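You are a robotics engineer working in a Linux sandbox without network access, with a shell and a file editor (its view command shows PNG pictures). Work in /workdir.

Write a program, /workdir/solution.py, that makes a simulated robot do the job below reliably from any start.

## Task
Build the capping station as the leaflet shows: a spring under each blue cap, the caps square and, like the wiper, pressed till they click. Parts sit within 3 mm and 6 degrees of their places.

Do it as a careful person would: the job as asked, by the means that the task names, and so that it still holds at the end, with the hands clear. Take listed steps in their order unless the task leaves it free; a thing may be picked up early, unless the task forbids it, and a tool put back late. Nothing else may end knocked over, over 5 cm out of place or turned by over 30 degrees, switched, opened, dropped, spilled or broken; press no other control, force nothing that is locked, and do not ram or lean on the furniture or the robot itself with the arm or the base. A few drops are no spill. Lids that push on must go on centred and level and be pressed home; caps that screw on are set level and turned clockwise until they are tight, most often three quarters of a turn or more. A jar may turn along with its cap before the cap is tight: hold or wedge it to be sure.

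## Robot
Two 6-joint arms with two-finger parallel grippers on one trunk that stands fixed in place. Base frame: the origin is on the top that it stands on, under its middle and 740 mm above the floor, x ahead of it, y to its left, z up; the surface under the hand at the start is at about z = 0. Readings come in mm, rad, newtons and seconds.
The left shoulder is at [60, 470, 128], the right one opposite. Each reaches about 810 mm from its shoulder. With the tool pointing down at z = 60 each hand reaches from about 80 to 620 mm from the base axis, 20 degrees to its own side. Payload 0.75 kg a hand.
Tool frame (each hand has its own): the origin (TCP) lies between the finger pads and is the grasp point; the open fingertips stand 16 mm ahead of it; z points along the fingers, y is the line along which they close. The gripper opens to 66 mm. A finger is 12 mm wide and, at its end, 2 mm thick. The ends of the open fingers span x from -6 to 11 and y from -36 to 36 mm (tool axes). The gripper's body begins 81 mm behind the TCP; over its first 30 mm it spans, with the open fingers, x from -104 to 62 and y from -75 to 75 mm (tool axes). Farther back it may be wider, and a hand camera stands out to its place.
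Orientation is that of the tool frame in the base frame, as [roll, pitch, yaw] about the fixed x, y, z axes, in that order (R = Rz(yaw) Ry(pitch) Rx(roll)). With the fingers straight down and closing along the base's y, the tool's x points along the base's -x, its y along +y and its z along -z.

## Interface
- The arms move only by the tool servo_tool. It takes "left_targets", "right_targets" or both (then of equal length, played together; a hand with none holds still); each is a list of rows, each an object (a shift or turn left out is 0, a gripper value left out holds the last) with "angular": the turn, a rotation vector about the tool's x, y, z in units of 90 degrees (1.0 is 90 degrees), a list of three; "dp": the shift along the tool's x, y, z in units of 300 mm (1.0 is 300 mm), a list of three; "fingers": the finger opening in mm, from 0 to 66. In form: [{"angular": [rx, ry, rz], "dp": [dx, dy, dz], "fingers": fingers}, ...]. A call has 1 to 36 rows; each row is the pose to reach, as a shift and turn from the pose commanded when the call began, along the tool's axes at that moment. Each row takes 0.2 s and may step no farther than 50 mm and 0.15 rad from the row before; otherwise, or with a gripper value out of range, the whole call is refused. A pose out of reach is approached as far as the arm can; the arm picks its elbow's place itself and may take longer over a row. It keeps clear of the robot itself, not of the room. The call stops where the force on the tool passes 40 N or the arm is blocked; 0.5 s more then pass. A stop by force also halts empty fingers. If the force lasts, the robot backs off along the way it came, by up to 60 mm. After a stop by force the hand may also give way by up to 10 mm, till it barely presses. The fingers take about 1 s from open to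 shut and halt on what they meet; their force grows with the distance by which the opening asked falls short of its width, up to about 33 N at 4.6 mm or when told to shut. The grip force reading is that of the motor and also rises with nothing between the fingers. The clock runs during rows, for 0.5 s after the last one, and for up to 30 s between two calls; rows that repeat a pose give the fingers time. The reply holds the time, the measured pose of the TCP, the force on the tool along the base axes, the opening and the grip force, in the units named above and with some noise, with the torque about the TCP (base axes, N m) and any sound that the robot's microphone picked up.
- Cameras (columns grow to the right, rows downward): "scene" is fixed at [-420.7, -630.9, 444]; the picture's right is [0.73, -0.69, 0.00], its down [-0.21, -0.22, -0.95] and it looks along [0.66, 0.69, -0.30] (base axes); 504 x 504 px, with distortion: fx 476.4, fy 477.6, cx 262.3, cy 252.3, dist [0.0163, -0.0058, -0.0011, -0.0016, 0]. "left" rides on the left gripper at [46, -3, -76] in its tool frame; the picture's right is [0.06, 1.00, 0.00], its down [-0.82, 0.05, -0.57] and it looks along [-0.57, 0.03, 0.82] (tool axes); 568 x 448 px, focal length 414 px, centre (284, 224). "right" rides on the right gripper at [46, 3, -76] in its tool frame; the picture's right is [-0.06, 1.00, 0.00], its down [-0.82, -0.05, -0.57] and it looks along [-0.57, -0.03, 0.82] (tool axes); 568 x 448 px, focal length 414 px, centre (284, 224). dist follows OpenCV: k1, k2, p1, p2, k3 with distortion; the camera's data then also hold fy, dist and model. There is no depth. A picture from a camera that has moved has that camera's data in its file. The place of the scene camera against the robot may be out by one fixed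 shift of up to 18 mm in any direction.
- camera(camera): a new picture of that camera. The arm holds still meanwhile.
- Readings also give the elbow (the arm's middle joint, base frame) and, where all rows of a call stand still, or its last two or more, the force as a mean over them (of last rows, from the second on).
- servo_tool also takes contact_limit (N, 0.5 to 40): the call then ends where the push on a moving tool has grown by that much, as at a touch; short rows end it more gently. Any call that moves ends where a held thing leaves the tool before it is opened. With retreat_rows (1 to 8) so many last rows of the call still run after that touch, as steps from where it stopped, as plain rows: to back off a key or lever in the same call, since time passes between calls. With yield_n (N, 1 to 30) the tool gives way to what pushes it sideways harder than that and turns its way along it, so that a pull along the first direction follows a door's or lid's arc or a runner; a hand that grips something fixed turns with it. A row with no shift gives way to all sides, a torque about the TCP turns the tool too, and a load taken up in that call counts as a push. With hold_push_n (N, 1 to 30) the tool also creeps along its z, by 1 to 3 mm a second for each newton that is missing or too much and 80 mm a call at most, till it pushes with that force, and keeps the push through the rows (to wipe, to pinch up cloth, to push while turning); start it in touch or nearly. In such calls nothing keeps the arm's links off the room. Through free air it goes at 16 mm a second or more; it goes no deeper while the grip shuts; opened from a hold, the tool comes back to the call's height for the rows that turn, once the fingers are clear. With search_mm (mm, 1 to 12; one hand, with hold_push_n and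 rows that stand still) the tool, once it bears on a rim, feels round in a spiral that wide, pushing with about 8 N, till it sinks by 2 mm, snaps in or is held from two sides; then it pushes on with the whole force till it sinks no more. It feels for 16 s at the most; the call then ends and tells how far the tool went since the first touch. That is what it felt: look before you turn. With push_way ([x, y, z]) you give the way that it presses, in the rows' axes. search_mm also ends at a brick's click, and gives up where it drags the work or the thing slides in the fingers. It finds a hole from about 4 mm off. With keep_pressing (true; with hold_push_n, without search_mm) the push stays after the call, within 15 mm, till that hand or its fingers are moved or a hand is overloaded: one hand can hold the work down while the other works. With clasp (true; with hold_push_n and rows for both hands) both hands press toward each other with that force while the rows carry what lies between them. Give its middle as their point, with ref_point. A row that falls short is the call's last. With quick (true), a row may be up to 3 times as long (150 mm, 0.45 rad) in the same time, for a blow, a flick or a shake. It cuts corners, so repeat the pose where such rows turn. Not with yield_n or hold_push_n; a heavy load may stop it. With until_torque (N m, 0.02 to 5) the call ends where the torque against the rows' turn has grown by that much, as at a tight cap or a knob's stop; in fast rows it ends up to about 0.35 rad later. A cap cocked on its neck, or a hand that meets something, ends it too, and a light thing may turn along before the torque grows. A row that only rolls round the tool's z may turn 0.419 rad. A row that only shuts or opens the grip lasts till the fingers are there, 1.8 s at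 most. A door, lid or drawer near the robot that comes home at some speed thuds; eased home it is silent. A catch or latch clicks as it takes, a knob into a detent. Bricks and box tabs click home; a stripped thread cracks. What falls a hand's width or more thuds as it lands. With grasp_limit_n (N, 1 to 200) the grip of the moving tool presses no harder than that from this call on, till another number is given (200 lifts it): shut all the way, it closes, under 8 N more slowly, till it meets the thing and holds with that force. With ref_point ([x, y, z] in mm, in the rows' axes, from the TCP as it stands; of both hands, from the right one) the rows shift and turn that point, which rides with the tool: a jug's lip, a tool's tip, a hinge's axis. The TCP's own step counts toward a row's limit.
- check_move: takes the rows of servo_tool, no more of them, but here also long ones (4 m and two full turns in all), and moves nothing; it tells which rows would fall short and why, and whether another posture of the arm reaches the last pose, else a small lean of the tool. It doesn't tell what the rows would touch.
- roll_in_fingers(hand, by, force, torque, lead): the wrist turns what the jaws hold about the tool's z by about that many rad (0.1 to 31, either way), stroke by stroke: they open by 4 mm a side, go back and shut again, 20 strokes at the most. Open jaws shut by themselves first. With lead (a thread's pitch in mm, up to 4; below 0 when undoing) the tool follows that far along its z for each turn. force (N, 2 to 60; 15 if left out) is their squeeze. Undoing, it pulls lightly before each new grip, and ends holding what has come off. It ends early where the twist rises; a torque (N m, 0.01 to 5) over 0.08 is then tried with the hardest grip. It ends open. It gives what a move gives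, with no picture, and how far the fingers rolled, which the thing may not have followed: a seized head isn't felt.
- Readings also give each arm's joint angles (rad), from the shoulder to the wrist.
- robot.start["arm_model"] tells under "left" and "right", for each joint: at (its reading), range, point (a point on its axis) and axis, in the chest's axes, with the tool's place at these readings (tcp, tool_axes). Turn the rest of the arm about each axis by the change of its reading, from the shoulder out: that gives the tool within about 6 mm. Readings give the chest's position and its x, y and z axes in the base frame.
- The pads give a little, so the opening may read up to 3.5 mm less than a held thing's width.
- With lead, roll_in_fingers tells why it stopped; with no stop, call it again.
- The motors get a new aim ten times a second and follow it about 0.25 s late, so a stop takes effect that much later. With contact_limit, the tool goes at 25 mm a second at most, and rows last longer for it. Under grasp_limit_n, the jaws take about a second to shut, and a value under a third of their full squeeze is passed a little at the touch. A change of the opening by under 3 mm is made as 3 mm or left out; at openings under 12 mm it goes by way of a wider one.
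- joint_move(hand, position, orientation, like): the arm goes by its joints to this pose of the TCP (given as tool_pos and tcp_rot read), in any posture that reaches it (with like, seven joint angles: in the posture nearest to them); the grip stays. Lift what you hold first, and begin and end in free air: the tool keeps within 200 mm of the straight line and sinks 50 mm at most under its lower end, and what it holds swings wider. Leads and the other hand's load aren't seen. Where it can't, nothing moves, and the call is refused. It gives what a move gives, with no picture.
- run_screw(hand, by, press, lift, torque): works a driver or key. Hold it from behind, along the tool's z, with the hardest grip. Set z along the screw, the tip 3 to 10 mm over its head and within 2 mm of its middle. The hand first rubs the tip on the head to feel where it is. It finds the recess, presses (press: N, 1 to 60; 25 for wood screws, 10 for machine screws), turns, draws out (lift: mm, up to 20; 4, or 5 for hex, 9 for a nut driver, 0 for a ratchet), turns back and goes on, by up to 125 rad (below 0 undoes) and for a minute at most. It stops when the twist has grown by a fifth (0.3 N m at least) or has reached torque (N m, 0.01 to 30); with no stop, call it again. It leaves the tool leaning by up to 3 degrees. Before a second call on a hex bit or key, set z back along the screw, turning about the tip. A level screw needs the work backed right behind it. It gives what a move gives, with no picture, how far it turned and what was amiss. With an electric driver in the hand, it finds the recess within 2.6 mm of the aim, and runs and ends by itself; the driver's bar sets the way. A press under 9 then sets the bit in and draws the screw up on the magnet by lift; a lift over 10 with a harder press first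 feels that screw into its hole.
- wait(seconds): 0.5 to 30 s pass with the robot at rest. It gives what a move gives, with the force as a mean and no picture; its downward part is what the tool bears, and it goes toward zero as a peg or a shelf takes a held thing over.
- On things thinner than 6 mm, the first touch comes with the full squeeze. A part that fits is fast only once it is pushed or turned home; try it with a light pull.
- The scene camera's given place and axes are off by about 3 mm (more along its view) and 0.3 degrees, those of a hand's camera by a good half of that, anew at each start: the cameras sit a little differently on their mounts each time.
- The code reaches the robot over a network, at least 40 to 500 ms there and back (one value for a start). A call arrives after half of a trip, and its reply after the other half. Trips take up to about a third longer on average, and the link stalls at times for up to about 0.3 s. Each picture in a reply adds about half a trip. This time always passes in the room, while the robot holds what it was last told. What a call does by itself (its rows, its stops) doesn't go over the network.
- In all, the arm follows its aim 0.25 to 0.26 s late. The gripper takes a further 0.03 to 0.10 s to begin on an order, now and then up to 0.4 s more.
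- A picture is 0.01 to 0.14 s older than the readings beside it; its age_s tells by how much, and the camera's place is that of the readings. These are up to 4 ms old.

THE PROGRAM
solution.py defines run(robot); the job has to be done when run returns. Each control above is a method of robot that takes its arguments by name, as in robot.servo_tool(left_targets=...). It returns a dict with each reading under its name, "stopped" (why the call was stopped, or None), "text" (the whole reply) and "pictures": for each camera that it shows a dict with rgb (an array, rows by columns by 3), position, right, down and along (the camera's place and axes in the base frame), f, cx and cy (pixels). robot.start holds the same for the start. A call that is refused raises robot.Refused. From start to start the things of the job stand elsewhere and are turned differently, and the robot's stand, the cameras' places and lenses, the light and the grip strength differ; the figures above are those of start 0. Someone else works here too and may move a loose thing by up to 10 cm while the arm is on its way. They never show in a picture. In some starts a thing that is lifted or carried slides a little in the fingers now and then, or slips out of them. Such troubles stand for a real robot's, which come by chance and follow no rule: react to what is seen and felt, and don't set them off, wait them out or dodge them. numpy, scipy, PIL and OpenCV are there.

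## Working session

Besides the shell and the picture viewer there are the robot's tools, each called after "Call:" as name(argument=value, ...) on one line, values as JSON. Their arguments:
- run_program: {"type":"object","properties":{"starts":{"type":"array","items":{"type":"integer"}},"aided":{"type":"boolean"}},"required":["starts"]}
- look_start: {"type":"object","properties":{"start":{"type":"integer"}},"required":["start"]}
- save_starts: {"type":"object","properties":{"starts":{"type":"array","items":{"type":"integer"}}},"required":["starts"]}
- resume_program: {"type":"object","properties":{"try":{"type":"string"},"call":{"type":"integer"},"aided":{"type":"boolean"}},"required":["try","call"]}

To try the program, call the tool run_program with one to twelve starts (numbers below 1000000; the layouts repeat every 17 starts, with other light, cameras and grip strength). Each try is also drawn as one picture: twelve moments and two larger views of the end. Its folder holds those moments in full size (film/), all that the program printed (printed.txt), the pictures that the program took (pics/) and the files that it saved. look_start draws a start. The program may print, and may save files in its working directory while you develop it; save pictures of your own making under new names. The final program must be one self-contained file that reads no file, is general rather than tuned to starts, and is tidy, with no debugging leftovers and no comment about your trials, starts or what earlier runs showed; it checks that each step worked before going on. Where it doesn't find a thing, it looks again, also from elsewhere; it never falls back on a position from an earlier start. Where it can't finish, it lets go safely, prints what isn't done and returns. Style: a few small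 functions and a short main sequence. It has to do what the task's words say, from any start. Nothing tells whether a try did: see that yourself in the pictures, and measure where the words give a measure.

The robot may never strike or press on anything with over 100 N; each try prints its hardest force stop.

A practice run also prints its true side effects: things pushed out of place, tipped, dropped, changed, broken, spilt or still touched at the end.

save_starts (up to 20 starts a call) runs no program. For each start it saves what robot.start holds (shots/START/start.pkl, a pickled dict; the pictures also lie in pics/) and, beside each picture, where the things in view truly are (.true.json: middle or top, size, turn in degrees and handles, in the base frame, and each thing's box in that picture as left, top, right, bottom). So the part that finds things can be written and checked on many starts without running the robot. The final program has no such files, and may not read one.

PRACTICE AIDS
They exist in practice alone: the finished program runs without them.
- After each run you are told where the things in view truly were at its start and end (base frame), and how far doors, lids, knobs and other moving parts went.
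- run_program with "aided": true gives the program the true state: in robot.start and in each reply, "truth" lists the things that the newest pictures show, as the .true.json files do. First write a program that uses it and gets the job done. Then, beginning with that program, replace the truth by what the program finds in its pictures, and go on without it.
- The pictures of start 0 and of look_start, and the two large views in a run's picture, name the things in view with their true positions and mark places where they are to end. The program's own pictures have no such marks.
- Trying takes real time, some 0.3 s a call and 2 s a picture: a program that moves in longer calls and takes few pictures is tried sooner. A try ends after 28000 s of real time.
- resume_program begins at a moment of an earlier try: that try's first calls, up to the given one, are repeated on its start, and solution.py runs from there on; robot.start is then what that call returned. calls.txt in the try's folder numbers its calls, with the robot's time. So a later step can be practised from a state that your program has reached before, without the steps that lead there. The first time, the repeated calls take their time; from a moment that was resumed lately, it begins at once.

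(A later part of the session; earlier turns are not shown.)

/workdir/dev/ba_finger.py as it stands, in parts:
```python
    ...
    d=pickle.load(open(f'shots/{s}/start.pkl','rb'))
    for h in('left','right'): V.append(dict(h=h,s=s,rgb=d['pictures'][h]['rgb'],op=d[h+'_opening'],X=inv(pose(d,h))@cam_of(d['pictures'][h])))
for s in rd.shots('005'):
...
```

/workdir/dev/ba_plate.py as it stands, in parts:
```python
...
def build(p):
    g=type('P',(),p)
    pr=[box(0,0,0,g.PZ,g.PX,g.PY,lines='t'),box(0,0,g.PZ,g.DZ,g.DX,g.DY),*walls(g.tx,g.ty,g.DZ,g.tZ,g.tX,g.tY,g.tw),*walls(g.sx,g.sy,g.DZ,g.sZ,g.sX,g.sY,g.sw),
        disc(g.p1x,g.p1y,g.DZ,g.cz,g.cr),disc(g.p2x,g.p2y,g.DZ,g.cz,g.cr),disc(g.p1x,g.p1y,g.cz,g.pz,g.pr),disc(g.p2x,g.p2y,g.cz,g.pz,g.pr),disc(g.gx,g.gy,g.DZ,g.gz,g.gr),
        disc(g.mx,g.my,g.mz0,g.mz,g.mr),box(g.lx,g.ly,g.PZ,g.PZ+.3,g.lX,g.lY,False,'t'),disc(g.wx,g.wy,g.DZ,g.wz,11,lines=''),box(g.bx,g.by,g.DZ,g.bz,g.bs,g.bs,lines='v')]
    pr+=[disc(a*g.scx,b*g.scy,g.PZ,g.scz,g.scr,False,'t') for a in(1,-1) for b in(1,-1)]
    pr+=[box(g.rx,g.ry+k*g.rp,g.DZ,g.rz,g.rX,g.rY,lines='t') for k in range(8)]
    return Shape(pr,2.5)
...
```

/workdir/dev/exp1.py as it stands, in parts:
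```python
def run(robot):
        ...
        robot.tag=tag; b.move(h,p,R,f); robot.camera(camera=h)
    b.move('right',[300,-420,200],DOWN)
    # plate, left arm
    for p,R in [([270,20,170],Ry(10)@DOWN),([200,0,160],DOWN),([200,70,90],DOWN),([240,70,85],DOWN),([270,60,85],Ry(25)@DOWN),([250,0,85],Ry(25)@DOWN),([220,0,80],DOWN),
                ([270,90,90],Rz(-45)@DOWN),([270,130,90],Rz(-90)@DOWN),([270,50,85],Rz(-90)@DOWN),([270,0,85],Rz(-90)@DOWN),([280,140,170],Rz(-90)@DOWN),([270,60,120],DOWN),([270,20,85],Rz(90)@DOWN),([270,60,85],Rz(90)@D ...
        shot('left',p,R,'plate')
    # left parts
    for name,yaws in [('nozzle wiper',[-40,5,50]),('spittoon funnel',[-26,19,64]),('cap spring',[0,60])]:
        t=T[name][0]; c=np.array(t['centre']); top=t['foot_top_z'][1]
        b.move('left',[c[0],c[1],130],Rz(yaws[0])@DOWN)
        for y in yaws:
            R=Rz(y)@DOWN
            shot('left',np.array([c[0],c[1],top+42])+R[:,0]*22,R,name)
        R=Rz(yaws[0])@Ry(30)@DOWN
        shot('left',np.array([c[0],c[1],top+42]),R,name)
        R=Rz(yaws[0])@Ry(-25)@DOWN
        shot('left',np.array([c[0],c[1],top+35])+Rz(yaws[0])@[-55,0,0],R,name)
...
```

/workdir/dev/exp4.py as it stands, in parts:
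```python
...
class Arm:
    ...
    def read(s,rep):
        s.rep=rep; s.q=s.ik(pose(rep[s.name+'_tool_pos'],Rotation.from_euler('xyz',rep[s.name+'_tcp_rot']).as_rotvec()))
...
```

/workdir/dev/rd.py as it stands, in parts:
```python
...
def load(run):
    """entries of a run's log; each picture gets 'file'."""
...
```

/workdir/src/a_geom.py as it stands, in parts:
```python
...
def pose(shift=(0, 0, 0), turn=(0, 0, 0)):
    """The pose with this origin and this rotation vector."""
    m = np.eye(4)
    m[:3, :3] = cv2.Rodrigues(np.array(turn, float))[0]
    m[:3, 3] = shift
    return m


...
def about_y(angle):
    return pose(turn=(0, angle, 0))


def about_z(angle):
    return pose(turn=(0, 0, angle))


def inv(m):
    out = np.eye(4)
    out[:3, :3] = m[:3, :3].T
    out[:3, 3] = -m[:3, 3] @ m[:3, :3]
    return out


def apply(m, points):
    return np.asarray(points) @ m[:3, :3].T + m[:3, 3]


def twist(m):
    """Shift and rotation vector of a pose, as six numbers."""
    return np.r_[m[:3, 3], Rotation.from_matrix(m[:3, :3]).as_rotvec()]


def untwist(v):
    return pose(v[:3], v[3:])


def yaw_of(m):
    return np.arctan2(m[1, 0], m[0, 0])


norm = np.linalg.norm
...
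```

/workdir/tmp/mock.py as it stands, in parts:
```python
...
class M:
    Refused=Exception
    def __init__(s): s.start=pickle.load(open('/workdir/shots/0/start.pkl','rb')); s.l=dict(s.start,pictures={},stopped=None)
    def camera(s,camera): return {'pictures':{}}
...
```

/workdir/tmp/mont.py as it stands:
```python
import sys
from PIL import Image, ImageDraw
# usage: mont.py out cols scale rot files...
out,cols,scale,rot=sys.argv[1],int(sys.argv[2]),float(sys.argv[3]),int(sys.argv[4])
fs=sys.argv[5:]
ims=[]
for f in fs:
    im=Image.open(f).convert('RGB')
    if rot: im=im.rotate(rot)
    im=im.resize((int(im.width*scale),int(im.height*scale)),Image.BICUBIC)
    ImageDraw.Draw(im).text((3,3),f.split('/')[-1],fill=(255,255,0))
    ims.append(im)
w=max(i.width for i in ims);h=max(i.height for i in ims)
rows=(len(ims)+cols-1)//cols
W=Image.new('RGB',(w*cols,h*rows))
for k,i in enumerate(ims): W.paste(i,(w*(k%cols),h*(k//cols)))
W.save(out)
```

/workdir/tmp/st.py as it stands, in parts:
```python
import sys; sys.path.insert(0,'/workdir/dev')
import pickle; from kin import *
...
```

Call:
run_program(starts=[0], aided=true)

```text
start 0: the program ran to its end; ended at 41 s after 28 calls; force stops 0; side effects: none; picture: runs/008_start0/film.png
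truly, at the start (base frame, mm): lift gear middle [144.0, -7.0, 11.0], turned -115.0 degrees; waste ink pad middle [435.0, 43.0, 17.0], turned -146.0 degrees; spittoon funnel middle [127.0, 322.0, 15.0], turned 64.0 degrees; cap sled middle [84.0, 102.0, 17.0], turned -99.0 degrees; cap spring middle [264.0, 204.0, 8.0], turned 101.0 degrees; cap spring middle [255.0, -128.0, 8.0], turned -20.0 degrees; cap spring middle [423.0, -57.0, 8.0], turned 28.0 degrees; cap spring middle [365.0, -93.0, 8.0], turned 170.0 degrees; nozzle wiper middle [342.0, 280.0, 16.0], turned 140.0 degrees; nozzle cap middle [288.0, -259.0, 9.0], turned 89.0 degrees; nozzle cap middle [427.0, -114.0, 9.0], turned 60.0 degrees; nozzle cap middle [507.0, -270.0, 9.0], turned 34.0 degrees; nozzle cap middle [222.0, -195.0, 9.0], turned -78.0 degrees; peg strip middle [375.0, -255.0, 8.0], turned -90.0 degrees; station leaflet middle [619.0, 59.0, 133.0], turned -87.0 degrees
truly, at the end (base frame, mm): lift gear middle [144.0, -7.0, 11.0], turned -115.0 degrees; waste ink pad middle [435.0, 43.0, 17.0], turned -146.0 degrees; spittoon funnel middle [127.0, 322.0, 15.0], turned 64.0 degrees; cap sled middle [84.0, 102.0, 17.0], turned -99.0 degrees; cap spring middle [264.0, 204.0, 8.0], turned 101.0 degrees; cap spring middle [255.0, -128.0, 8.0], turned -20.0 degrees; cap spring middle [423.0, -57.0, 8.0], turned 28.0 degrees; cap spring middle [365.0, -93.0, 8.0], turned 170.0 degrees; nozzle wiper middle [342.0, 280.0, 16.0], turned 140.0 degrees; nozzle cap middle [288.0, -259.0, 9.0], turned 89.0 degrees; nozzle cap middle [427.0, -114.0, 9.0], turned 60.0 degrees; nozzle cap middle [507.0, -270.0, 9.0], turned 34.0 degrees; nozzle cap middle [222.0, -195.0, 9.0], turned -78.0 degrees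; peg strip middle [375.0, -255.0, 8.0], turned -90.0 degrees
left [330. 470. 265.] [ 0.015  0.009  0.007 -0.018 -0.009  0.011] None False
right [ 330. -470.  265.] [-0.001 -0.004 -0.002  0.006 -0.005 -0.002] None False
left [330. 470. 265.] [ 0.015  0.008  0.009 -0.018 -0.01   0.011] None False
left [294. 335. 265.] [ 0.021 -0.002  0.012 -0.015 -0.009  0.014] None False
left [357. 173. 225.] [ 0.009 -0.016  0.021 -0.01  -0.001  0.008] None False
left [190.  71. 225.] [ 0.    -0.012  0.012  0.001 -0.006 -0.001] None False
left [ 60. 200. 265.] [-0.003  0.001  0.002  0.008 -0.012 -0.007] None False
left [195. 236. 265.] [ 0.    -0.006  0.012  0.    -0.009  0.002] None False
left [330. 470. 265.] [ 0.017 -0.004  0.014 -0.014 -0.009  0.021] None False
right [ 330. -470.  265.] [-0.003 -0.001 -0.002  0.007 -0.002 -0.003] None False
right [ 294. -335.  265.] [-0.001 -0.007  0.006  0.002 -0.002  0.002] None False
right [ 357. -173.  225.] [-0.002 -0.001  0.005 -0.003  0.006  0.004] None False
right [190. -71. 225.] [ 0.003 -0.002  0.004 -0.008 -0.005  0.007] None False
right [  60. -200.  265.] [ 0.004  0.015 -0.003 -0.015 -0.004  0.009] None False
right [ 195. -236.  265.] [ 0.01   0.013  0.005 -0.011  0.001  0.004] None False
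right [ 330. -470.  265.] [-0.001  0.007 -0.003  0.003 -0.001 -0.002] None False
```

```bash
cd /workdir; python tmp/mont.py tmp/a.png 4 0.8 180 $(ls runs/008_start0/pics/*left.png | tail -6) $(ls runs/008_start0/pics/*right.png | tail -6); cat runs/008_start0/calls.txt | head -8; cat runs/008_start0/printed.txt | head -5
```

```text
1 6.8 s servo_tool
2 10.0 s servo_tool
3 10.9 s servo_tool
4 11.1 s camera
5 12.8 s servo_tool
6 13.0 s camera
7 15.7 s servo_tool
8 15.9 s camera
left [330. 470. 265.] [ 0.015  0.009  0.007 -0.018 -0.009  0.011] None False
right [ 330. -470.  265.] [-0.001 -0.004 -0.002  0.006 -0.005 -0.002] None False
left [330. 470. 265.] [ 0.015  0.008  0.009 -0.018 -0.01   0.011] None False
left [294. 335. 265.] [ 0.021 -0.002  0.012 -0.015 -0.009  0.014] None False
left [357. 173. 225.] [ 0.009 -0.016  0.021 -0.01  -0.001  0.008] None False
```

View /workdir/tmp/a.png

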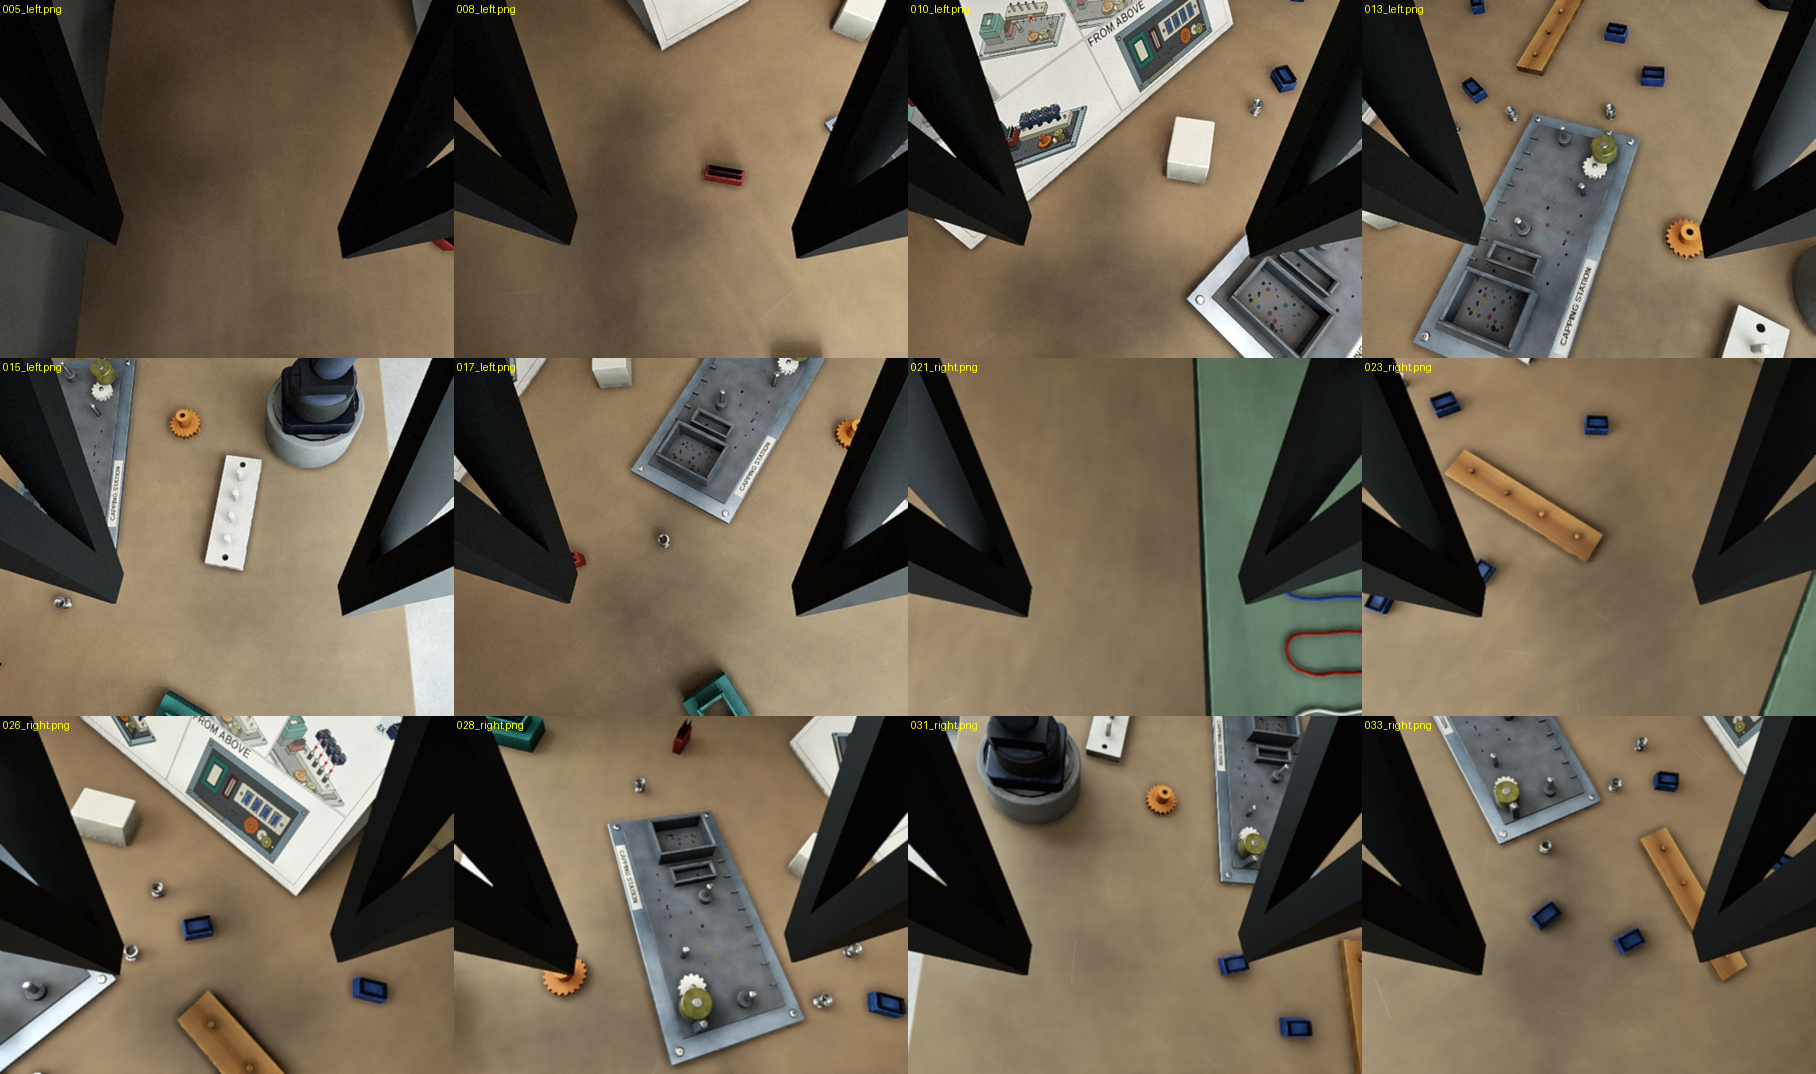

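```bash
cd /workdir; cat > src/b_shapes.py <<'E'


# ---------------------------------------------------------------- shapes

def box(size, low, high, at=(0, 0), edges="tbs", solid=True):
    """An upright box. Edges that show in pictures: t top, b bottom, s sides."""
    outline = np.array([(1, 1), (-1, 1), (-1, -1), (1, -1)]) * size / 2 + at
    return dict(outline=outline, low=low, high=high, edges=edges, solid=solid, radius=None)


def rod(radius, low, high, at=(0, 0), edges="tbs", solid=True):
    angles = np.arange(16) * np.pi / 8
    outline = 1.013 * radius * np.c_[np.cos(angles), np.sin(angles)] + at
    return dict(outline=outline, low=low, high=high, edges=edges, solid=solid, radius=radius)


def frame(size, wall, low, high, at=(0, 0), outer="tbs", inner="tb"):
    """Four walls round an opening."""
    (sx, sy), (x, y) = size, at
    prisms = [box(size, low, high, at, outer, False),
              box((sx - 2 * wall, sy - 2 * wall), low, high, at, inner, False)]
    for side in (1, -1):
        prisms.append(box((wall, sy), low, high, (x + side * (sx - wall) / 2, y), ""))
        prisms.append(box((sx, wall), low, high, (x, y + side * (sy - wall) / 2), ""))
    return prisms


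def along(a, b, step):
    count = max(1, int(norm(np.subtract(b, a)) / step + 0.4))
    return a + np.outer((np.arange(count) + 0.5) / count, np.subtract(b, a))


class Shape:
    """A thing made of upright prisms: edges to find in pictures, and solids that hide and obstruct."""

    def __init__(self, prisms, step=2.0):
        self.prisms, self.step = prisms, step
        self.lines, self.solids, corners = [], [], []
        for p in prisms:
            bottom, top = (np.c_[p["outline"], np.full(len(p["outline"]), p[k])] for k in ("low", "high"))
            corners += [bottom, top]
            for key, ring in (("b", bottom), ("t", top)):
                if key in p["edges"]:
                    self.lines += zip(ring, np.roll(ring, -1, 0))
            if "s" in p["edges"] and not p["radius"]:
                self.lines += zip(bottom, top)
            if p["solid"]:
                out = np.cross(np.roll(top, -1, 0) - top, (0, 0, 1))
                out /= norm(out, axis=1, keepdims=True)
                self.solids.append(np.vstack([np.c_[out, -(out * top).sum(1)],
                                              (0, 0, 1, -p["high"]), (0, 0, -1, p["low"])]))
        self.corners = np.vstack(corners)
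        self.points, self.ways = self.sample(self.lines)

    def sample(self, lines):
        rows = [np.r_[p, (b - a) / norm(b - a)] for a, b in lines for p in along(a, b, self.step)]
        return np.hsplit(np.reshape(rows, (-1, 6)), 2)

    def edges(self, eye):
        """Points on the edges, and on the outlines of round prisms as seen from the eye."""
        lines = []
        for p in self.prisms:
            middle = p["outline"].mean(0)
            dx, dy = eye[:2] - middle
            if p["radius"] and "s" in p["edges"] and np.hypot(dx, dy) > 1.5 * p["radius"]:
                for side in (1, -1):
                    angle = np.arctan2(dy, dx) + side * np.arccos(p["radius"] / np.hypot(dx, dy))
                    foot = middle + p["radius"] * np.array([np.cos(angle), np.sin(angle)])
                    lines.append((np.r_[foot, p["low"]], np.r_[foot, p["high"]]))
        points, ways = self.sample(lines)
        return np.vstack([self.points, points]), np.vstack([self.ways, ways])

    def hides(self, points, eye, margin):
        """Whether the solids, grown by the margin, stand between each point and the eye."""
        hidden = np.zeros(len(points), bool)
        for planes in self.solids:
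            rate = (eye - points) @ planes[:, :3].T
            cross = (margin - points @ planes[:, :3].T - planes[:, 3]) / np.where(abs(rate) < 1e-9, 1e-9, rate)
            hidden |= np.where(rate < 0, cross, 0).max(1, initial=0) < np.where(rate > -1e-9, cross, 1).min(1, initial=1)
        return hidden

    def distance(self, points):
        return np.min([(points @ s[:, :3].T + s[:, 3]).max(1) for s in self.solids], axis=0)
E
cat > src/d_vision.py <<'E'


# ---------------------------------------------------------------- fitting shapes to pictures

FOCUS, CENTRE, PICTURE = 414.1, np.array([283.5, 223.5]), np.array([568, 448])
# A finger's outline in the tool frame, less half the opening: outer edge, tip, inner edge.
FINGER = np.array([(23.8, 29.5, -55.5), (8.41, 0.55, 17.28), (-1.67, 0.24, 16.52), (-34.3, 8.5, -82.7)])


def project(points):
    return points[..., :2] / np.maximum(points[..., 2:], 1.0) * FOCUS + CENTRE


def finger_outlines(opening):
    return [(FINGER + (0, opening / 2, 0)) * (1, side, 1) for side in (1, -1)]


class View:
    """A picture from a hand's camera, with the joint readings at which it was taken."""

    def __init__(self, arm, rgb):
        self.arm, self.rgb, self.joints, self.opening = arm, rgb, arm.joints, arm.opening
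        self.image = cv2.GaussianBlur(np.sqrt(rgb.astype(np.float32) + 8), (0, 0), 0.7)
        fingers = np.zeros(rgb.shape[:2], np.uint8)
        for outline in finger_outlines(self.opening):
            cv2.fillPoly(fingers, [project(apply(inv(arm.mount), outline)).round().astype(np.int32)], 1)
        self.free = cv2.dilate(fingers, np.ones((9, 9))) == 0
        self.correction = np.eye(4)

    @property
    def tool(self):
        return self.correction @ self.arm.tool(self.joints)

    @property
    def camera(self):
        return self.tool @ self.arm.mount

    def pixels(self, points):
        return project(apply(inv(self.camera), points))

    def shows(self, pixels):
        inside = ((pixels > 4) & (pixels < PICTURE - 5)).all(1)
        column, row = np.where(inside[:, None], pixels, 0).round().astype(int).T
        return inside & self.free[row, column]

    def ground(self, pixels, height=0.0):
        """Where the rays of these pixels meet a level plane."""
        camera, pixels = self.camera, np.reshape(pixels, (-1, 2))
        rays = np.c_[(pixels - CENTRE) / FOCUS, np.ones(len(pixels))] @ camera[:3, :3].T
        return camera[:3, 3] + rays * (height - camera[2, 3]) / np.minimum(rays[:, 2:], -0.05)


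def visible_edges(view, shape, place, others):
    """The shape's edge points that show in the view, their pixels and the edges' normals there."""
    camera = view.camera
    seen = inv(camera) @ place
    eye = inv(seen)[:3, 3]
    points, ways = shape.edges(eye)
    local = apply(seen, points)
    pixels = project(local)
    run = project(apply(seen, points + 0.1 * ways)) - pixels
    length = norm(run, axis=1)
    keep = (local[:, 2] > 20) & view.shows(pixels) & (length * local[:, 2] > 0.025 * FOCUS)
    keep[keep] = ~shape.hides(points[keep], eye, -0.25)
    for other in others:
        into = inv(other.pose)
        keep[keep] = ~other.shape.hides(apply(into @ place, points[keep]), (into @ camera)[:3, 3], 0.7)
    return points[keep], pixels[keep], run[keep, ::-1] * (1, -1) / length[keep, None]


def edge_peaks(image, pixels, normals, reach):
    """Offsets and strengths (0 to 1) of the picture's edges along each normal."""
    offsets = np.arange(-reach - 1, reach + 1.01, 0.5)
    profile = 0
    for aside in (-1.5, 0, 1.5):
        grid = (pixels + aside * normals[:, ::-1] * (1, -1))[:, None] + offsets[:, None] * normals[:, None]
        profile = profile + cv2.remap(image, grid.astype(np.float32), None, cv2.INTER_LINEAR,
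                                      borderMode=cv2.BORDER_REPLICATE).reshape(len(pixels), len(offsets), -1)
    slope = norm(profile[:, 4:] - profile[:, :-4], axis=2) / 6
    before, here, after = slope[:, :-2], slope[:, 1:-1], slope[:, 2:]
    peak = (here >= before) & (here > after) & (here > 0.15)
    finer = 0.25 * (before - after) / np.minimum(before - 2 * here + after, -1e-6)
    return offsets[3:-3] + finer.clip(-0.5, 0.5), np.where(peak, here / (here + 0.6), 0)


def edge_terms(seen, points, pixels, normals, offsets, strengths, blur):
    """For each edge point: its slope against the pose, its miss in pixels, and its weight."""
    local = apply(seen, points)
    misses = offsets - ((project(local) - pixels) * normals).sum(1, keepdims=True)
    weights = strengths * np.exp(-0.5 * (misses / blur) ** 2)
    best = np.arange(len(points)), weights.argmax(1)
    pull = np.c_[normals, -(normals * local[:, :2]).sum(1) / local[:, 2]] * FOCUS / local[:, 2:] @ seen[:3, :3]
    return np.c_[pull, np.cross(points, pull)], misses[best], weights[best]


def fit(shape, guess, views, spread, reaches=(12, 6, 3), others=()):
    """Moves a shape onto its edges in the views. Gives its pose and the share of edges that match.

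    The spread tells how far the guess may be off: six numbers, as a twist in the shape's frame.
    """
    place, prior = guess, np.diag(1 / np.square(spread))
    for reach in reaches:
        found = []
        for view in views:
            points, pixels, normals = visible_edges(view, shape, place, others)
            if len(points) >= 8:
                found.append((inv(view.camera), points, pixels, normals,
                              *edge_peaks(view.image, pixels, normals, reach)))
        if not found:
            return place, 0.0
        for blur in np.geomspace(reach / 2, max(reach / 6, 0.7), 5):
            terms = [edge_terms(into @ place, *rest, blur) for into, *rest in found]
            slopes, misses, weights = (np.concatenate(t) for t in zip(*terms))
            weighted = slopes.T * weights / (1 + blur ** 2)
            step = np.linalg.solve(weighted @ slopes + prior, weighted @ misses - prior @ twist(inv(guess) @ place))
            place = place @ untwist(step)
    return place, np.mean((abs(misses) < 1) & (weights > 0))
E
cat > src/e_arm0.py <<'E'


# ---------------------------------------------------------------- the arms

UPPER_ARM, ELBOW_SET, FOREARM, HAND = 300.0, 59.5, 300.0, 199.8
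JOINT_LOW = np.array([-3.0, -1.7, 0.42, -2.0, 0.2, -2.97])
JOINT_HIGH = np.array([3.0, 1.15, 3.0, 2.0, 2.14, 2.97])


def reading(reply, hand):
    return pose(reply[hand + "_tool_pos"], Rotation.from_euler("xyz", reply[hand + "_tcp_rot"]).as_rotvec())


class Kinematics:
    """An arm's geometry. Its joints truly stand at their readings plus the offsets."""

    def __init__(self, start, hand):
        self.hand, self.side = hand, 1 if hand == "left" else -1
        self.shoulder = np.array([60.0, 470.0 * self.side, 128.0])
        self.offsets = np.zeros(6)
        camera = start["pictures"][hand]
        axes = Rotation.from_matrix(np.transpose([camera[k] for k in ("right", "down", "along")]))
        self.given_mount = self.mount = inv(reading(start, hand)) @ pose(camera["position"], axes.as_rotvec())

    def elbow(self, q):
        return pose(self.shoulder, (0, 0, q[0])) @ about_y(q[1]) @ pose((ELBOW_SET, 0, UPPER_ARM), (0, q[2], 0))

    def forward(self, q):
        return self.elbow(q) @ pose((0, 0, FOREARM), (0, 0, q[3])) @ about_y(q[4]) @ pose((0, 0, HAND), (0, 0, q[5]))

    def backward(self, tool):
        wrist = tool[:3, 3] - HAND * tool[:3, 2] - self.shoulder
        swing, out, far = np.arctan2(wrist[1], wrist[0]), np.hypot(*wrist[:2]), norm(wrist)
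        link = np.hypot(UPPER_ARM, ELBOW_SET)
        upper = np.arctan2(out, wrist[2]) - np.arccos(min(1, (link ** 2 + far ** 2 - FOREARM ** 2) / (2 * link * far)))
        fore = np.arctan2(out - link * np.sin(upper), wrist[2] - link * np.cos(upper))
        lift = upper - np.arctan2(ELBOW_SET, UPPER_ARM)
        r = about_y(-fore) @ about_z(-swing) @ tool
        return np.array([swing, lift, fore - lift, np.arctan2(r[1, 2], r[0, 2]),
                         np.arccos(r[2, 2].clip(-1, 1)), np.arctan2(r[2, 1], -r[2, 0])])

    def tool(self, joints):
        return self.forward(joints + self.offsets)

    def solve(self, tool):
        return self.backward(tool) - self.offsets
E
cat > dev/dv.py <<'E'
"""dev helpers: load src as one module, rebuild views from logs, draw."""
import sys,glob,types,numpy as np,cv2,pickle
sys.path.insert(0,'/workdir/dev'); import rd
from PIL import Image
np.set_printoptions(precision=2,suppress=True,linewidth=200)
S=types.ModuleType('S'); sys.modules['S']=S
for f in sorted(glob.glob('/workdir/src/*.py')): exec(compile(open(f).read(),f,'exec'),S.__dict__)
globals().update({k:v for k,v in S.__dict__.items() if not k.startswith('__')})
def views(run,want=None,arms=None):
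    L=rd.load(run); st=L[0]['rep']; arms=arms or {h:S.Kinematics(st,h) for h in('left','right')}; out=[]; last=st
    for e in L[1:]:
        if 'clock' in e['rep']: last=e['rep']
        for cam,p in e['rep']['pictures'].items():
            if cam=='scene' or 'file' not in p or (want and not want(e)): continue
            a=arms[cam]; a.joints=a.backward(S.reading(last,cam)); a.opening=last[cam+'_opening']
            v=S.View(a,rd.rgb(p)); v.tag=e['tag']; v.truth=e['rep'].get('truth'); v.file=p['file']; v.n=e['n']; out.append(v)
    return arms,out
def draw(view,items,s=3,crop=None,others=(),flip=True,gamma=.7,text=None):
    im=cv2.resize((255*(view.rgb/255.)**gamma).astype(np.uint8),None,fx=s,fy=s,interpolation=cv2.INTER_CUBIC); c=None
    for k,(shape,place) in enumerate(items):
        P,uv,nrm=S.visible_edges(view,shape,place,others if k==0 else [])
        if c is None: c=view.pixels(S.apply(place,shape.corners.mean(0))[None])[0]
        for p,n in zip(uv,nrm):
            t=n[::-1]*(1,-1)*.8; a=((p+.5-t)*s-.5)*16; b=((p+.5+t)*s-.5)*16
            cv2.line(im,tuple(a.astype(int)),tuple(b.astype(int)),[(0,255,0),(255,0,255),(0,255,255),(255,255,0)][k%4],1,cv2.LINE_AA,4)
    if crop:
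        c=(c*s).astype(int); x0=int(np.clip(c[0]-crop//2,0,im.shape[1]-crop)); y0=int(np.clip(c[1]-crop//2,0,im.shape[0]-crop)); im=im[y0:y0+crop,x0:x0+crop]
    im=np.ascontiguousarray(im[::-1,::-1] if flip else im)
    if text: cv2.putText(im,text,(3,14),0,.45,(255,255,0),1,cv2.LINE_AA)
    return im
def sheet(ims,cols,out='/workdir/tmp/a.png'):
    ims=list(ims)
    while len(ims)%cols: ims.append(0*ims[0])
    Image.fromarray(np.vstack([np.hstack(ims[i:i+cols]) for i in range(0,len(ims),cols)])).save(out)
def true_pose(t): 
    return S.pose([*t['centre'][:2],t['foot_top_z'][0]],(0,0,np.radians(t.get('yaw',t.get('turn',t.get('yaw_deg',0))))))
E
cat > dev/ba_part.py <<'E'
from dv import *
def ba(build,par,fix,V,P,spread=(3,3,3,.01,.01,.1),its=8,others=()):
    """shape parameters from many views; each view has its own pose P[i]"""
    names=[n for n in par if n not in fix]; mk=lambda p:build(type('P',(),p)); P0=list(P)
    for it in range(its):
        sh=mk(par); shs=[mk({**par,n:par[n]+1e-4}) for n in names]; H=np.eye(len(names))*.3; b=np.zeros(len(names)); sc=[]
        for i,v in enumerate(V):
            P[i],score=fit(sh,P[i],[v],spread,(6,3) if it<its//2 else (3,),others); sc.append(score)
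            seen=inv(v.camera)@P[i]; eye=inv(seen)[:3,3]; pts,px,nr=visible_edges(v,sh,P[i],others); allp=sh.edges(eye)[0]
            if len(pts)<8: continue
            idx=[int(np.argmin(norm(allp-p,axis=1))) for p in pts]
            J,r,w=edge_terms(seen,pts,px,nr,*edge_peaks(v.image,px,nr,5),2 if it<its//2 else 1); Jp=[]
            for s2 in shs:
                p2=s2.edges(eye)[0]; Jp.append(((p2-allp)[idx]/1e-4*J[:,:3]).sum(1) if len(p2)==len(allp) else 0*r)
            Jp=np.array(Jp).T; A=np.linalg.inv((J.T*w)@J+np.diag(1/np.square(spread))); B=(Jp.T*w)@J
            H+=(Jp.T*w)@Jp-B@A@B.T; b+=Jp.T@(w*r)-B@A@(J.T@(w*r))
        x=np.linalg.solve(H,b)
        for n,d in zip(names,x): par[n]+=d
    print({k:round(float(v),2) for k,v in par.items()},np.array(sc)); return mk(par)
E
python - <<'E'
import pickle
d=pickle.load(open('/workdir/shots/10/start.pkl','rb'))
import json,glob
t=json.load(open(glob.glob('/workdir/shots/10/pics/*scene.true.json')[0])); print(str(t)[:900])
E
```

```text
{'time_s': 0.0, 'things': [{'name': 'waste ink pad', 'centre': [333.0, 298.0, 17.0], 'size': [40.0, 56.0, 34.0], 'yaw': -82.0, 'tilt': 0, 'foot_top_z': [0.0, 34.0], 'box': [261, 234, 288, 254]}, {'name': 'spittoon funnel', 'centre': [107.0, 293.0, 15.0], 'size': [47.0, 63.0, 30.0], 'yaw': 109.0, 'tilt': 0, 'foot_top_z': [0.0, 30.0], 'box': [162, 244, 184, 264]}, {'name': 'cap sled', 'centre': [423.0, 401.0, 17.0], 'size': [124.0, 40.0, 34.0], 'yaw': 143.0, 'tilt': 0, 'foot_top_z': [0.0, 34.0], 'box': [271, 222, 320, 241]}, {'name': 'cap spring', 'centre': [387.0, 43.0, 8.0], 'size': [12.0, 12.0, 15.0], 'yaw': 64.0, 'tilt': 0, 'foot_top_z': [0.0, 15.0], 'box': [335, 277, 340, 286]}, {'name': 'cap spring', 'centre': [273.0, -229.0, 8.0], 'size': [12.0, 12.0, 15.0], 'yaw': 65.0, 'tilt':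 0, 'foot_top_z': [0.0, 15.0], 'box': [335, 347, 343, 360]}, {'name': 'cap spring', 'centre': [401.0, -265
```

```bash
cd /workdir; cat > src/c_parts.py <<'E'


# ---------------------------------------------------------------- the station and its parts
# The plate's frame: x away from the label, y toward the tray, z up from the table.

PLATE = Shape([
    box((127.5, 255.4), 0, 5.3, edges="t"), box((98.5, 223.4), 5.3, 10),
    box((10.2, 80.3), 5.3, 5.6, (-56.8, 55), "t", False),                                   # label
    *frame((63, 47), 3.1, 10, 28.5, (8, 82)), *frame((47, 19), 3.2, 10, 18.8, (8, 38)),    # tray, slot
    *[rod(7, 10, 18.3, (12, y)) for y in (9, -97)], *[rod(3, 18.3, 36.2, (12, y)) for y in (9, -97)],
    rod(3, 10, 28.1, (-28, -44)), rod(11, 10, 16, (-30, -74.5), ""),                        # gear pin, idler
    rod(12.3, 17.6, 33.4, (-35, -90.6)), box((7.2, 7.2), 10, 32, (-35, -106.8), "s"),       # motor
    *[rod(3.4, 5.3, 7.4, (x, y), "t") for x in (55.2, -55.2) for y in (120, -120)],         # screws
    *[box((7.5, 1.5), 10, 13.1, (45.8, y), "t") for y in range(-92, 49, 20)]], 3.0)        # ribs
E
cat > src/f_calib.py <<'E'


# ---------------------------------------------------------------- calibration on the plate

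def fit_mount(arm, views):
    """Finds how the camera sits on its mount from where the fingers appear."""
    fingers = Shape([box((1, 1), 0, 1, edges="", solid=False)])
    fingers.points, fingers.ways = fingers.sample(
        [line for f in finger_outlines(arm.opening)
         for line in ((0.5 * (f[0] + f[1]), f[1]), (f[1], f[2]), (f[2], 0.5 * (f[2] + f[3])))])
    shifts = []
    for view in views:
        free, view.free = view.free, np.ones_like(view.free)
        found, _ = fit(fingers, view.tool, [view], (1.5, 1.2, 1.8, 0.003, 0.003, 0.003), (24, 12, 6, 3))
        shifts.append(twist(inv(found) @ view.tool))
        view.free = free
    arm.given_mount = arm.mount = untwist(np.median(shifts, axis=0)) @ arm.mount


class Calibration:
    """Finds the plate's pose and the arms' joint offsets that explain all sightings of the plate."""

    SPREAD = np.array([0.04, 0.04, 0.04, 0.08, 0.05, 0.05, 0.7, 0.7, 0.7, 0.003, 0.003, 0.003])
    NOISE = np.array([0.4, 0.4, 0.4, 0.003, 0.003, 0.003])

    def __init__(self, arms):
        self.arms, self.sightings, self.values, self.plate = arms, [], None, None

    def add(self, view, plate):
        if self.values is None:
            self.values = np.r_[plate[0, 3], plate[1, 3], 100 * yaw_of(plate), np.zeros(24)]
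        self.sightings.append((view.arm, view.joints, inv(plate) @ view.camera))

    def misses(self, values):
        self.plate = pose((values[0], values[1], 0), (0, 0, values[2] / 100))
        for arm, errors in zip(self.arms, values[3:].reshape(2, 12) * self.SPREAD):
            arm.offsets, arm.mount = errors[:6], arm.given_mount @ untwist(errors[6:])
        return np.concatenate([values[3:]] + [twist(camera @ inv(arm.tool(joints) @ arm.mount) @ self.plate) / self.NOISE
                                              for arm, joints, camera in self.sightings])

    def solve(self):
        self.values = least_squares(self.misses, self.values, loss="soft_l1", f_scale=2, max_nfev=25, ftol=1e-4).x
        self.misses(self.values)
E
cat > tmp/t1.py <<'E'
import sys; sys.path.insert(0,'/workdir/dev')
from ba_part import *
print({(p['f'],p['cx'],p['cy']) for s in range(17) for h,p in pickle.load(open(f'shots/{s}/start.pkl','rb'))['pictures'].items() if h!='scene'})
arms,V=views('004'); par,PV=pickle.load(open('tmp/plate.pkl','rb')); M={s['n']:m for s,m in PV}
import time
for h,a in arms.items():
    m0=a.mount; t=time.time(); fit_mount(a,[v for v in V if v.arm is a and v.tag=='plate'][:5]); print(h,twist(inv(m0)@a.mount),time.time()-t)
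C=Calibration(list(arms.values()))
for v in V:
    if v.n in M: C.add(v,v.camera@M[v.n])
t=time.time();C.solve(); print(time.time()-t,C.values[:3]); print(C.values[3:].reshape(2,12)*C.SPREAD*([1000]*6+[1]*3+[1000]*3)); print((C.misses(C.values)[24:].reshape(-1,6)*C.NOISE*[1,1,1,57,57,57]).std(0))
def wiper(g): return Shape([box((40,12),0,g.h)]+[box((g.l,g.t),g.h,g.top,(0,s*g.y)) for s in(1,-1)],1.5)
def funnel(g): return Shape([box((63,47),0,g.h),*frame((g.x,g.y),g.w,g.h,g.top,inner='t')],1.5)
def cap(g): return Shape([box((28,18),0,g.h),*frame((g.x,g.y),g.w,g.h,g.top)],1.5)
def gear(g): return Shape([rod(g.R,0,g.h,edges=''),rod(g.r,g.h,g.top),rod(g.b,g.h,g.top,edges='t',solid=False)],1.5)
ims=[]
for name,build,par,fix in[('nozzle wiper',wiper,dict(h=22,l=36,t=2,y=3,top=31.5),[]),('spittoon funnel',funnel,dict(h=21,x=42,y=26,w=3,top=29.5),[]),('nozzle cap',cap,dict(h=12,x=26,y=16,w=2,top=16.5),[]),('lift gear',gear,dict(R=17,h=6,r=7.8,b=3.4,top=22),['R','top'])]:
    W=[v for v in V if v.tag==name]; P=[]; sh=build(type('P',(),par))
    ts=[t for t in W[0].truth if t['name']==name]; t=min(ts,key=lambda t:norm(t['centre']-W[0].tool[:3,3])); T0=true_pose(t)@about_z(np.pi/2)
    for v in W:
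        p,sc=fit(sh,T0,[v],(4,4,2,.01,.01,.05),(12,6,3)); P.append(p); print(name,twist(inv(T0)@p)*[1,1,1,57,57,57],round(sc,2))
    sh=ba(build,par,fix,W,P); ims+=[draw(v,[(sh,p)],2 if 'fun' in name else 3,420) for v,p in list(zip(W,P))[-4:]]
sheet(ims,4)
E
python tmp/t1.py
```

```text
{(414.1, 284.0, 224.0)}
left [ 0.26 -0.57  0.86  0.    0.    0.  ] 0.03976035118103027
right [-0.4   0.3  -2.77  0.   -0.    0.  ] 0.03690290451049805
1.2478504180908203 [272.54  25.4    0.22]
[[ -18.32   12.     -9.83   52.79   29.13   23.15   -0.36    0.14   -0.09    0.36    0.11    0.55]
 [  54.26   24.03  -16.07 -138.71   12.96  -29.29    0.39    0.61   -0.66    1.26   -0.18   -0.67]]
[0.59 0.44 0.43 0.14 0.11 0.07]
nozzle wiper [ 1.72 -2.56 -0.77 -1.6  -0.42  0.27] 0.57
nozzle wiper [ 0.62 -1.25 -1.32 -0.08  0.22  0.66] 0.54
nozzle wiper [ 0.92 -0.87 -1.55  0.44 -0.31  0.91] 0.49
nozzle wiper [ 1.75 -0.9  -1.53 -0.04  0.02  2.38] 0.4
nozzle wiper [ 1.33 -1.87 -1.5  -0.31  0.08  0.61] 0.58
{'h': 20.71, 'l': 34.77, 't': 0.94, 'y': 3.26, 'top': 31.14} [0.65 0.5  0.57 0.68 0.83]
spittoon funnel [ 0.97  1.15 -1.05  0.09 -0.22 -0.72] 0.6
spittoon funnel [2.5  2.14 1.09 0.36 0.63 0.83] 0.45
spittoon funnel [ 2.61  2.01  2.14 -1.8  -0.18 -0.21] 0.64
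spittoon funnel [ 2.89  0.4   1.78  0.24 -0.13 -0.3 ] 0.71
spittoon funnel [ 0.75  1.04  1.97  0.29  0.46 -0.18] 0.57
{'h': 19.97, 'x': 42.52, 'y': 26.52, 'w': 2.94, 'top': 30.42} [0.7  0.78 0.71 0.82 0.7 ]
nozzle cap [-1.3  -0.42 -3.33  1.28 -0.11  0.12] 0.58
nozzle cap [-2.27  2.33  3.33  0.39  0.37 -0.73] 0.65
nozzle cap [-1.64  1.16 -0.27  0.29  0.21 -2.11] 0.38
nozzle cap [-2.56  0.41 -4.73  0.1   0.13 -0.16] 0.51
nozzle cap [-2.71 -1.34 -2.63  0.55  0.12  0.34] 0.61
nozzle cap [-1.84  3.72  0.74  0.21  0.52 -1.64] 0.46
{'h': 12.43, 'x': 25.29, 'y': 15.85, 'w': 2.34, 'top': 16.81} [0.8  0.56 0.77 0.72 0.7  0.71]
lift gear [-1.38  0.93 -0.23 -0.02 -0.   -0.02] 0.39
lift gear [-0.82 -1.31  0.75 -0.06 -0.03  0.21] 0.31
lift gear [ 0.17 -0.2  -0.1  -0.06  0.07  0.19] 0.21
{'R': 17.0, 'h': 3.91, 'r': 7.92, 'b': 2.87, 'top': 22.0} [0.42 0.33 0.26]
```

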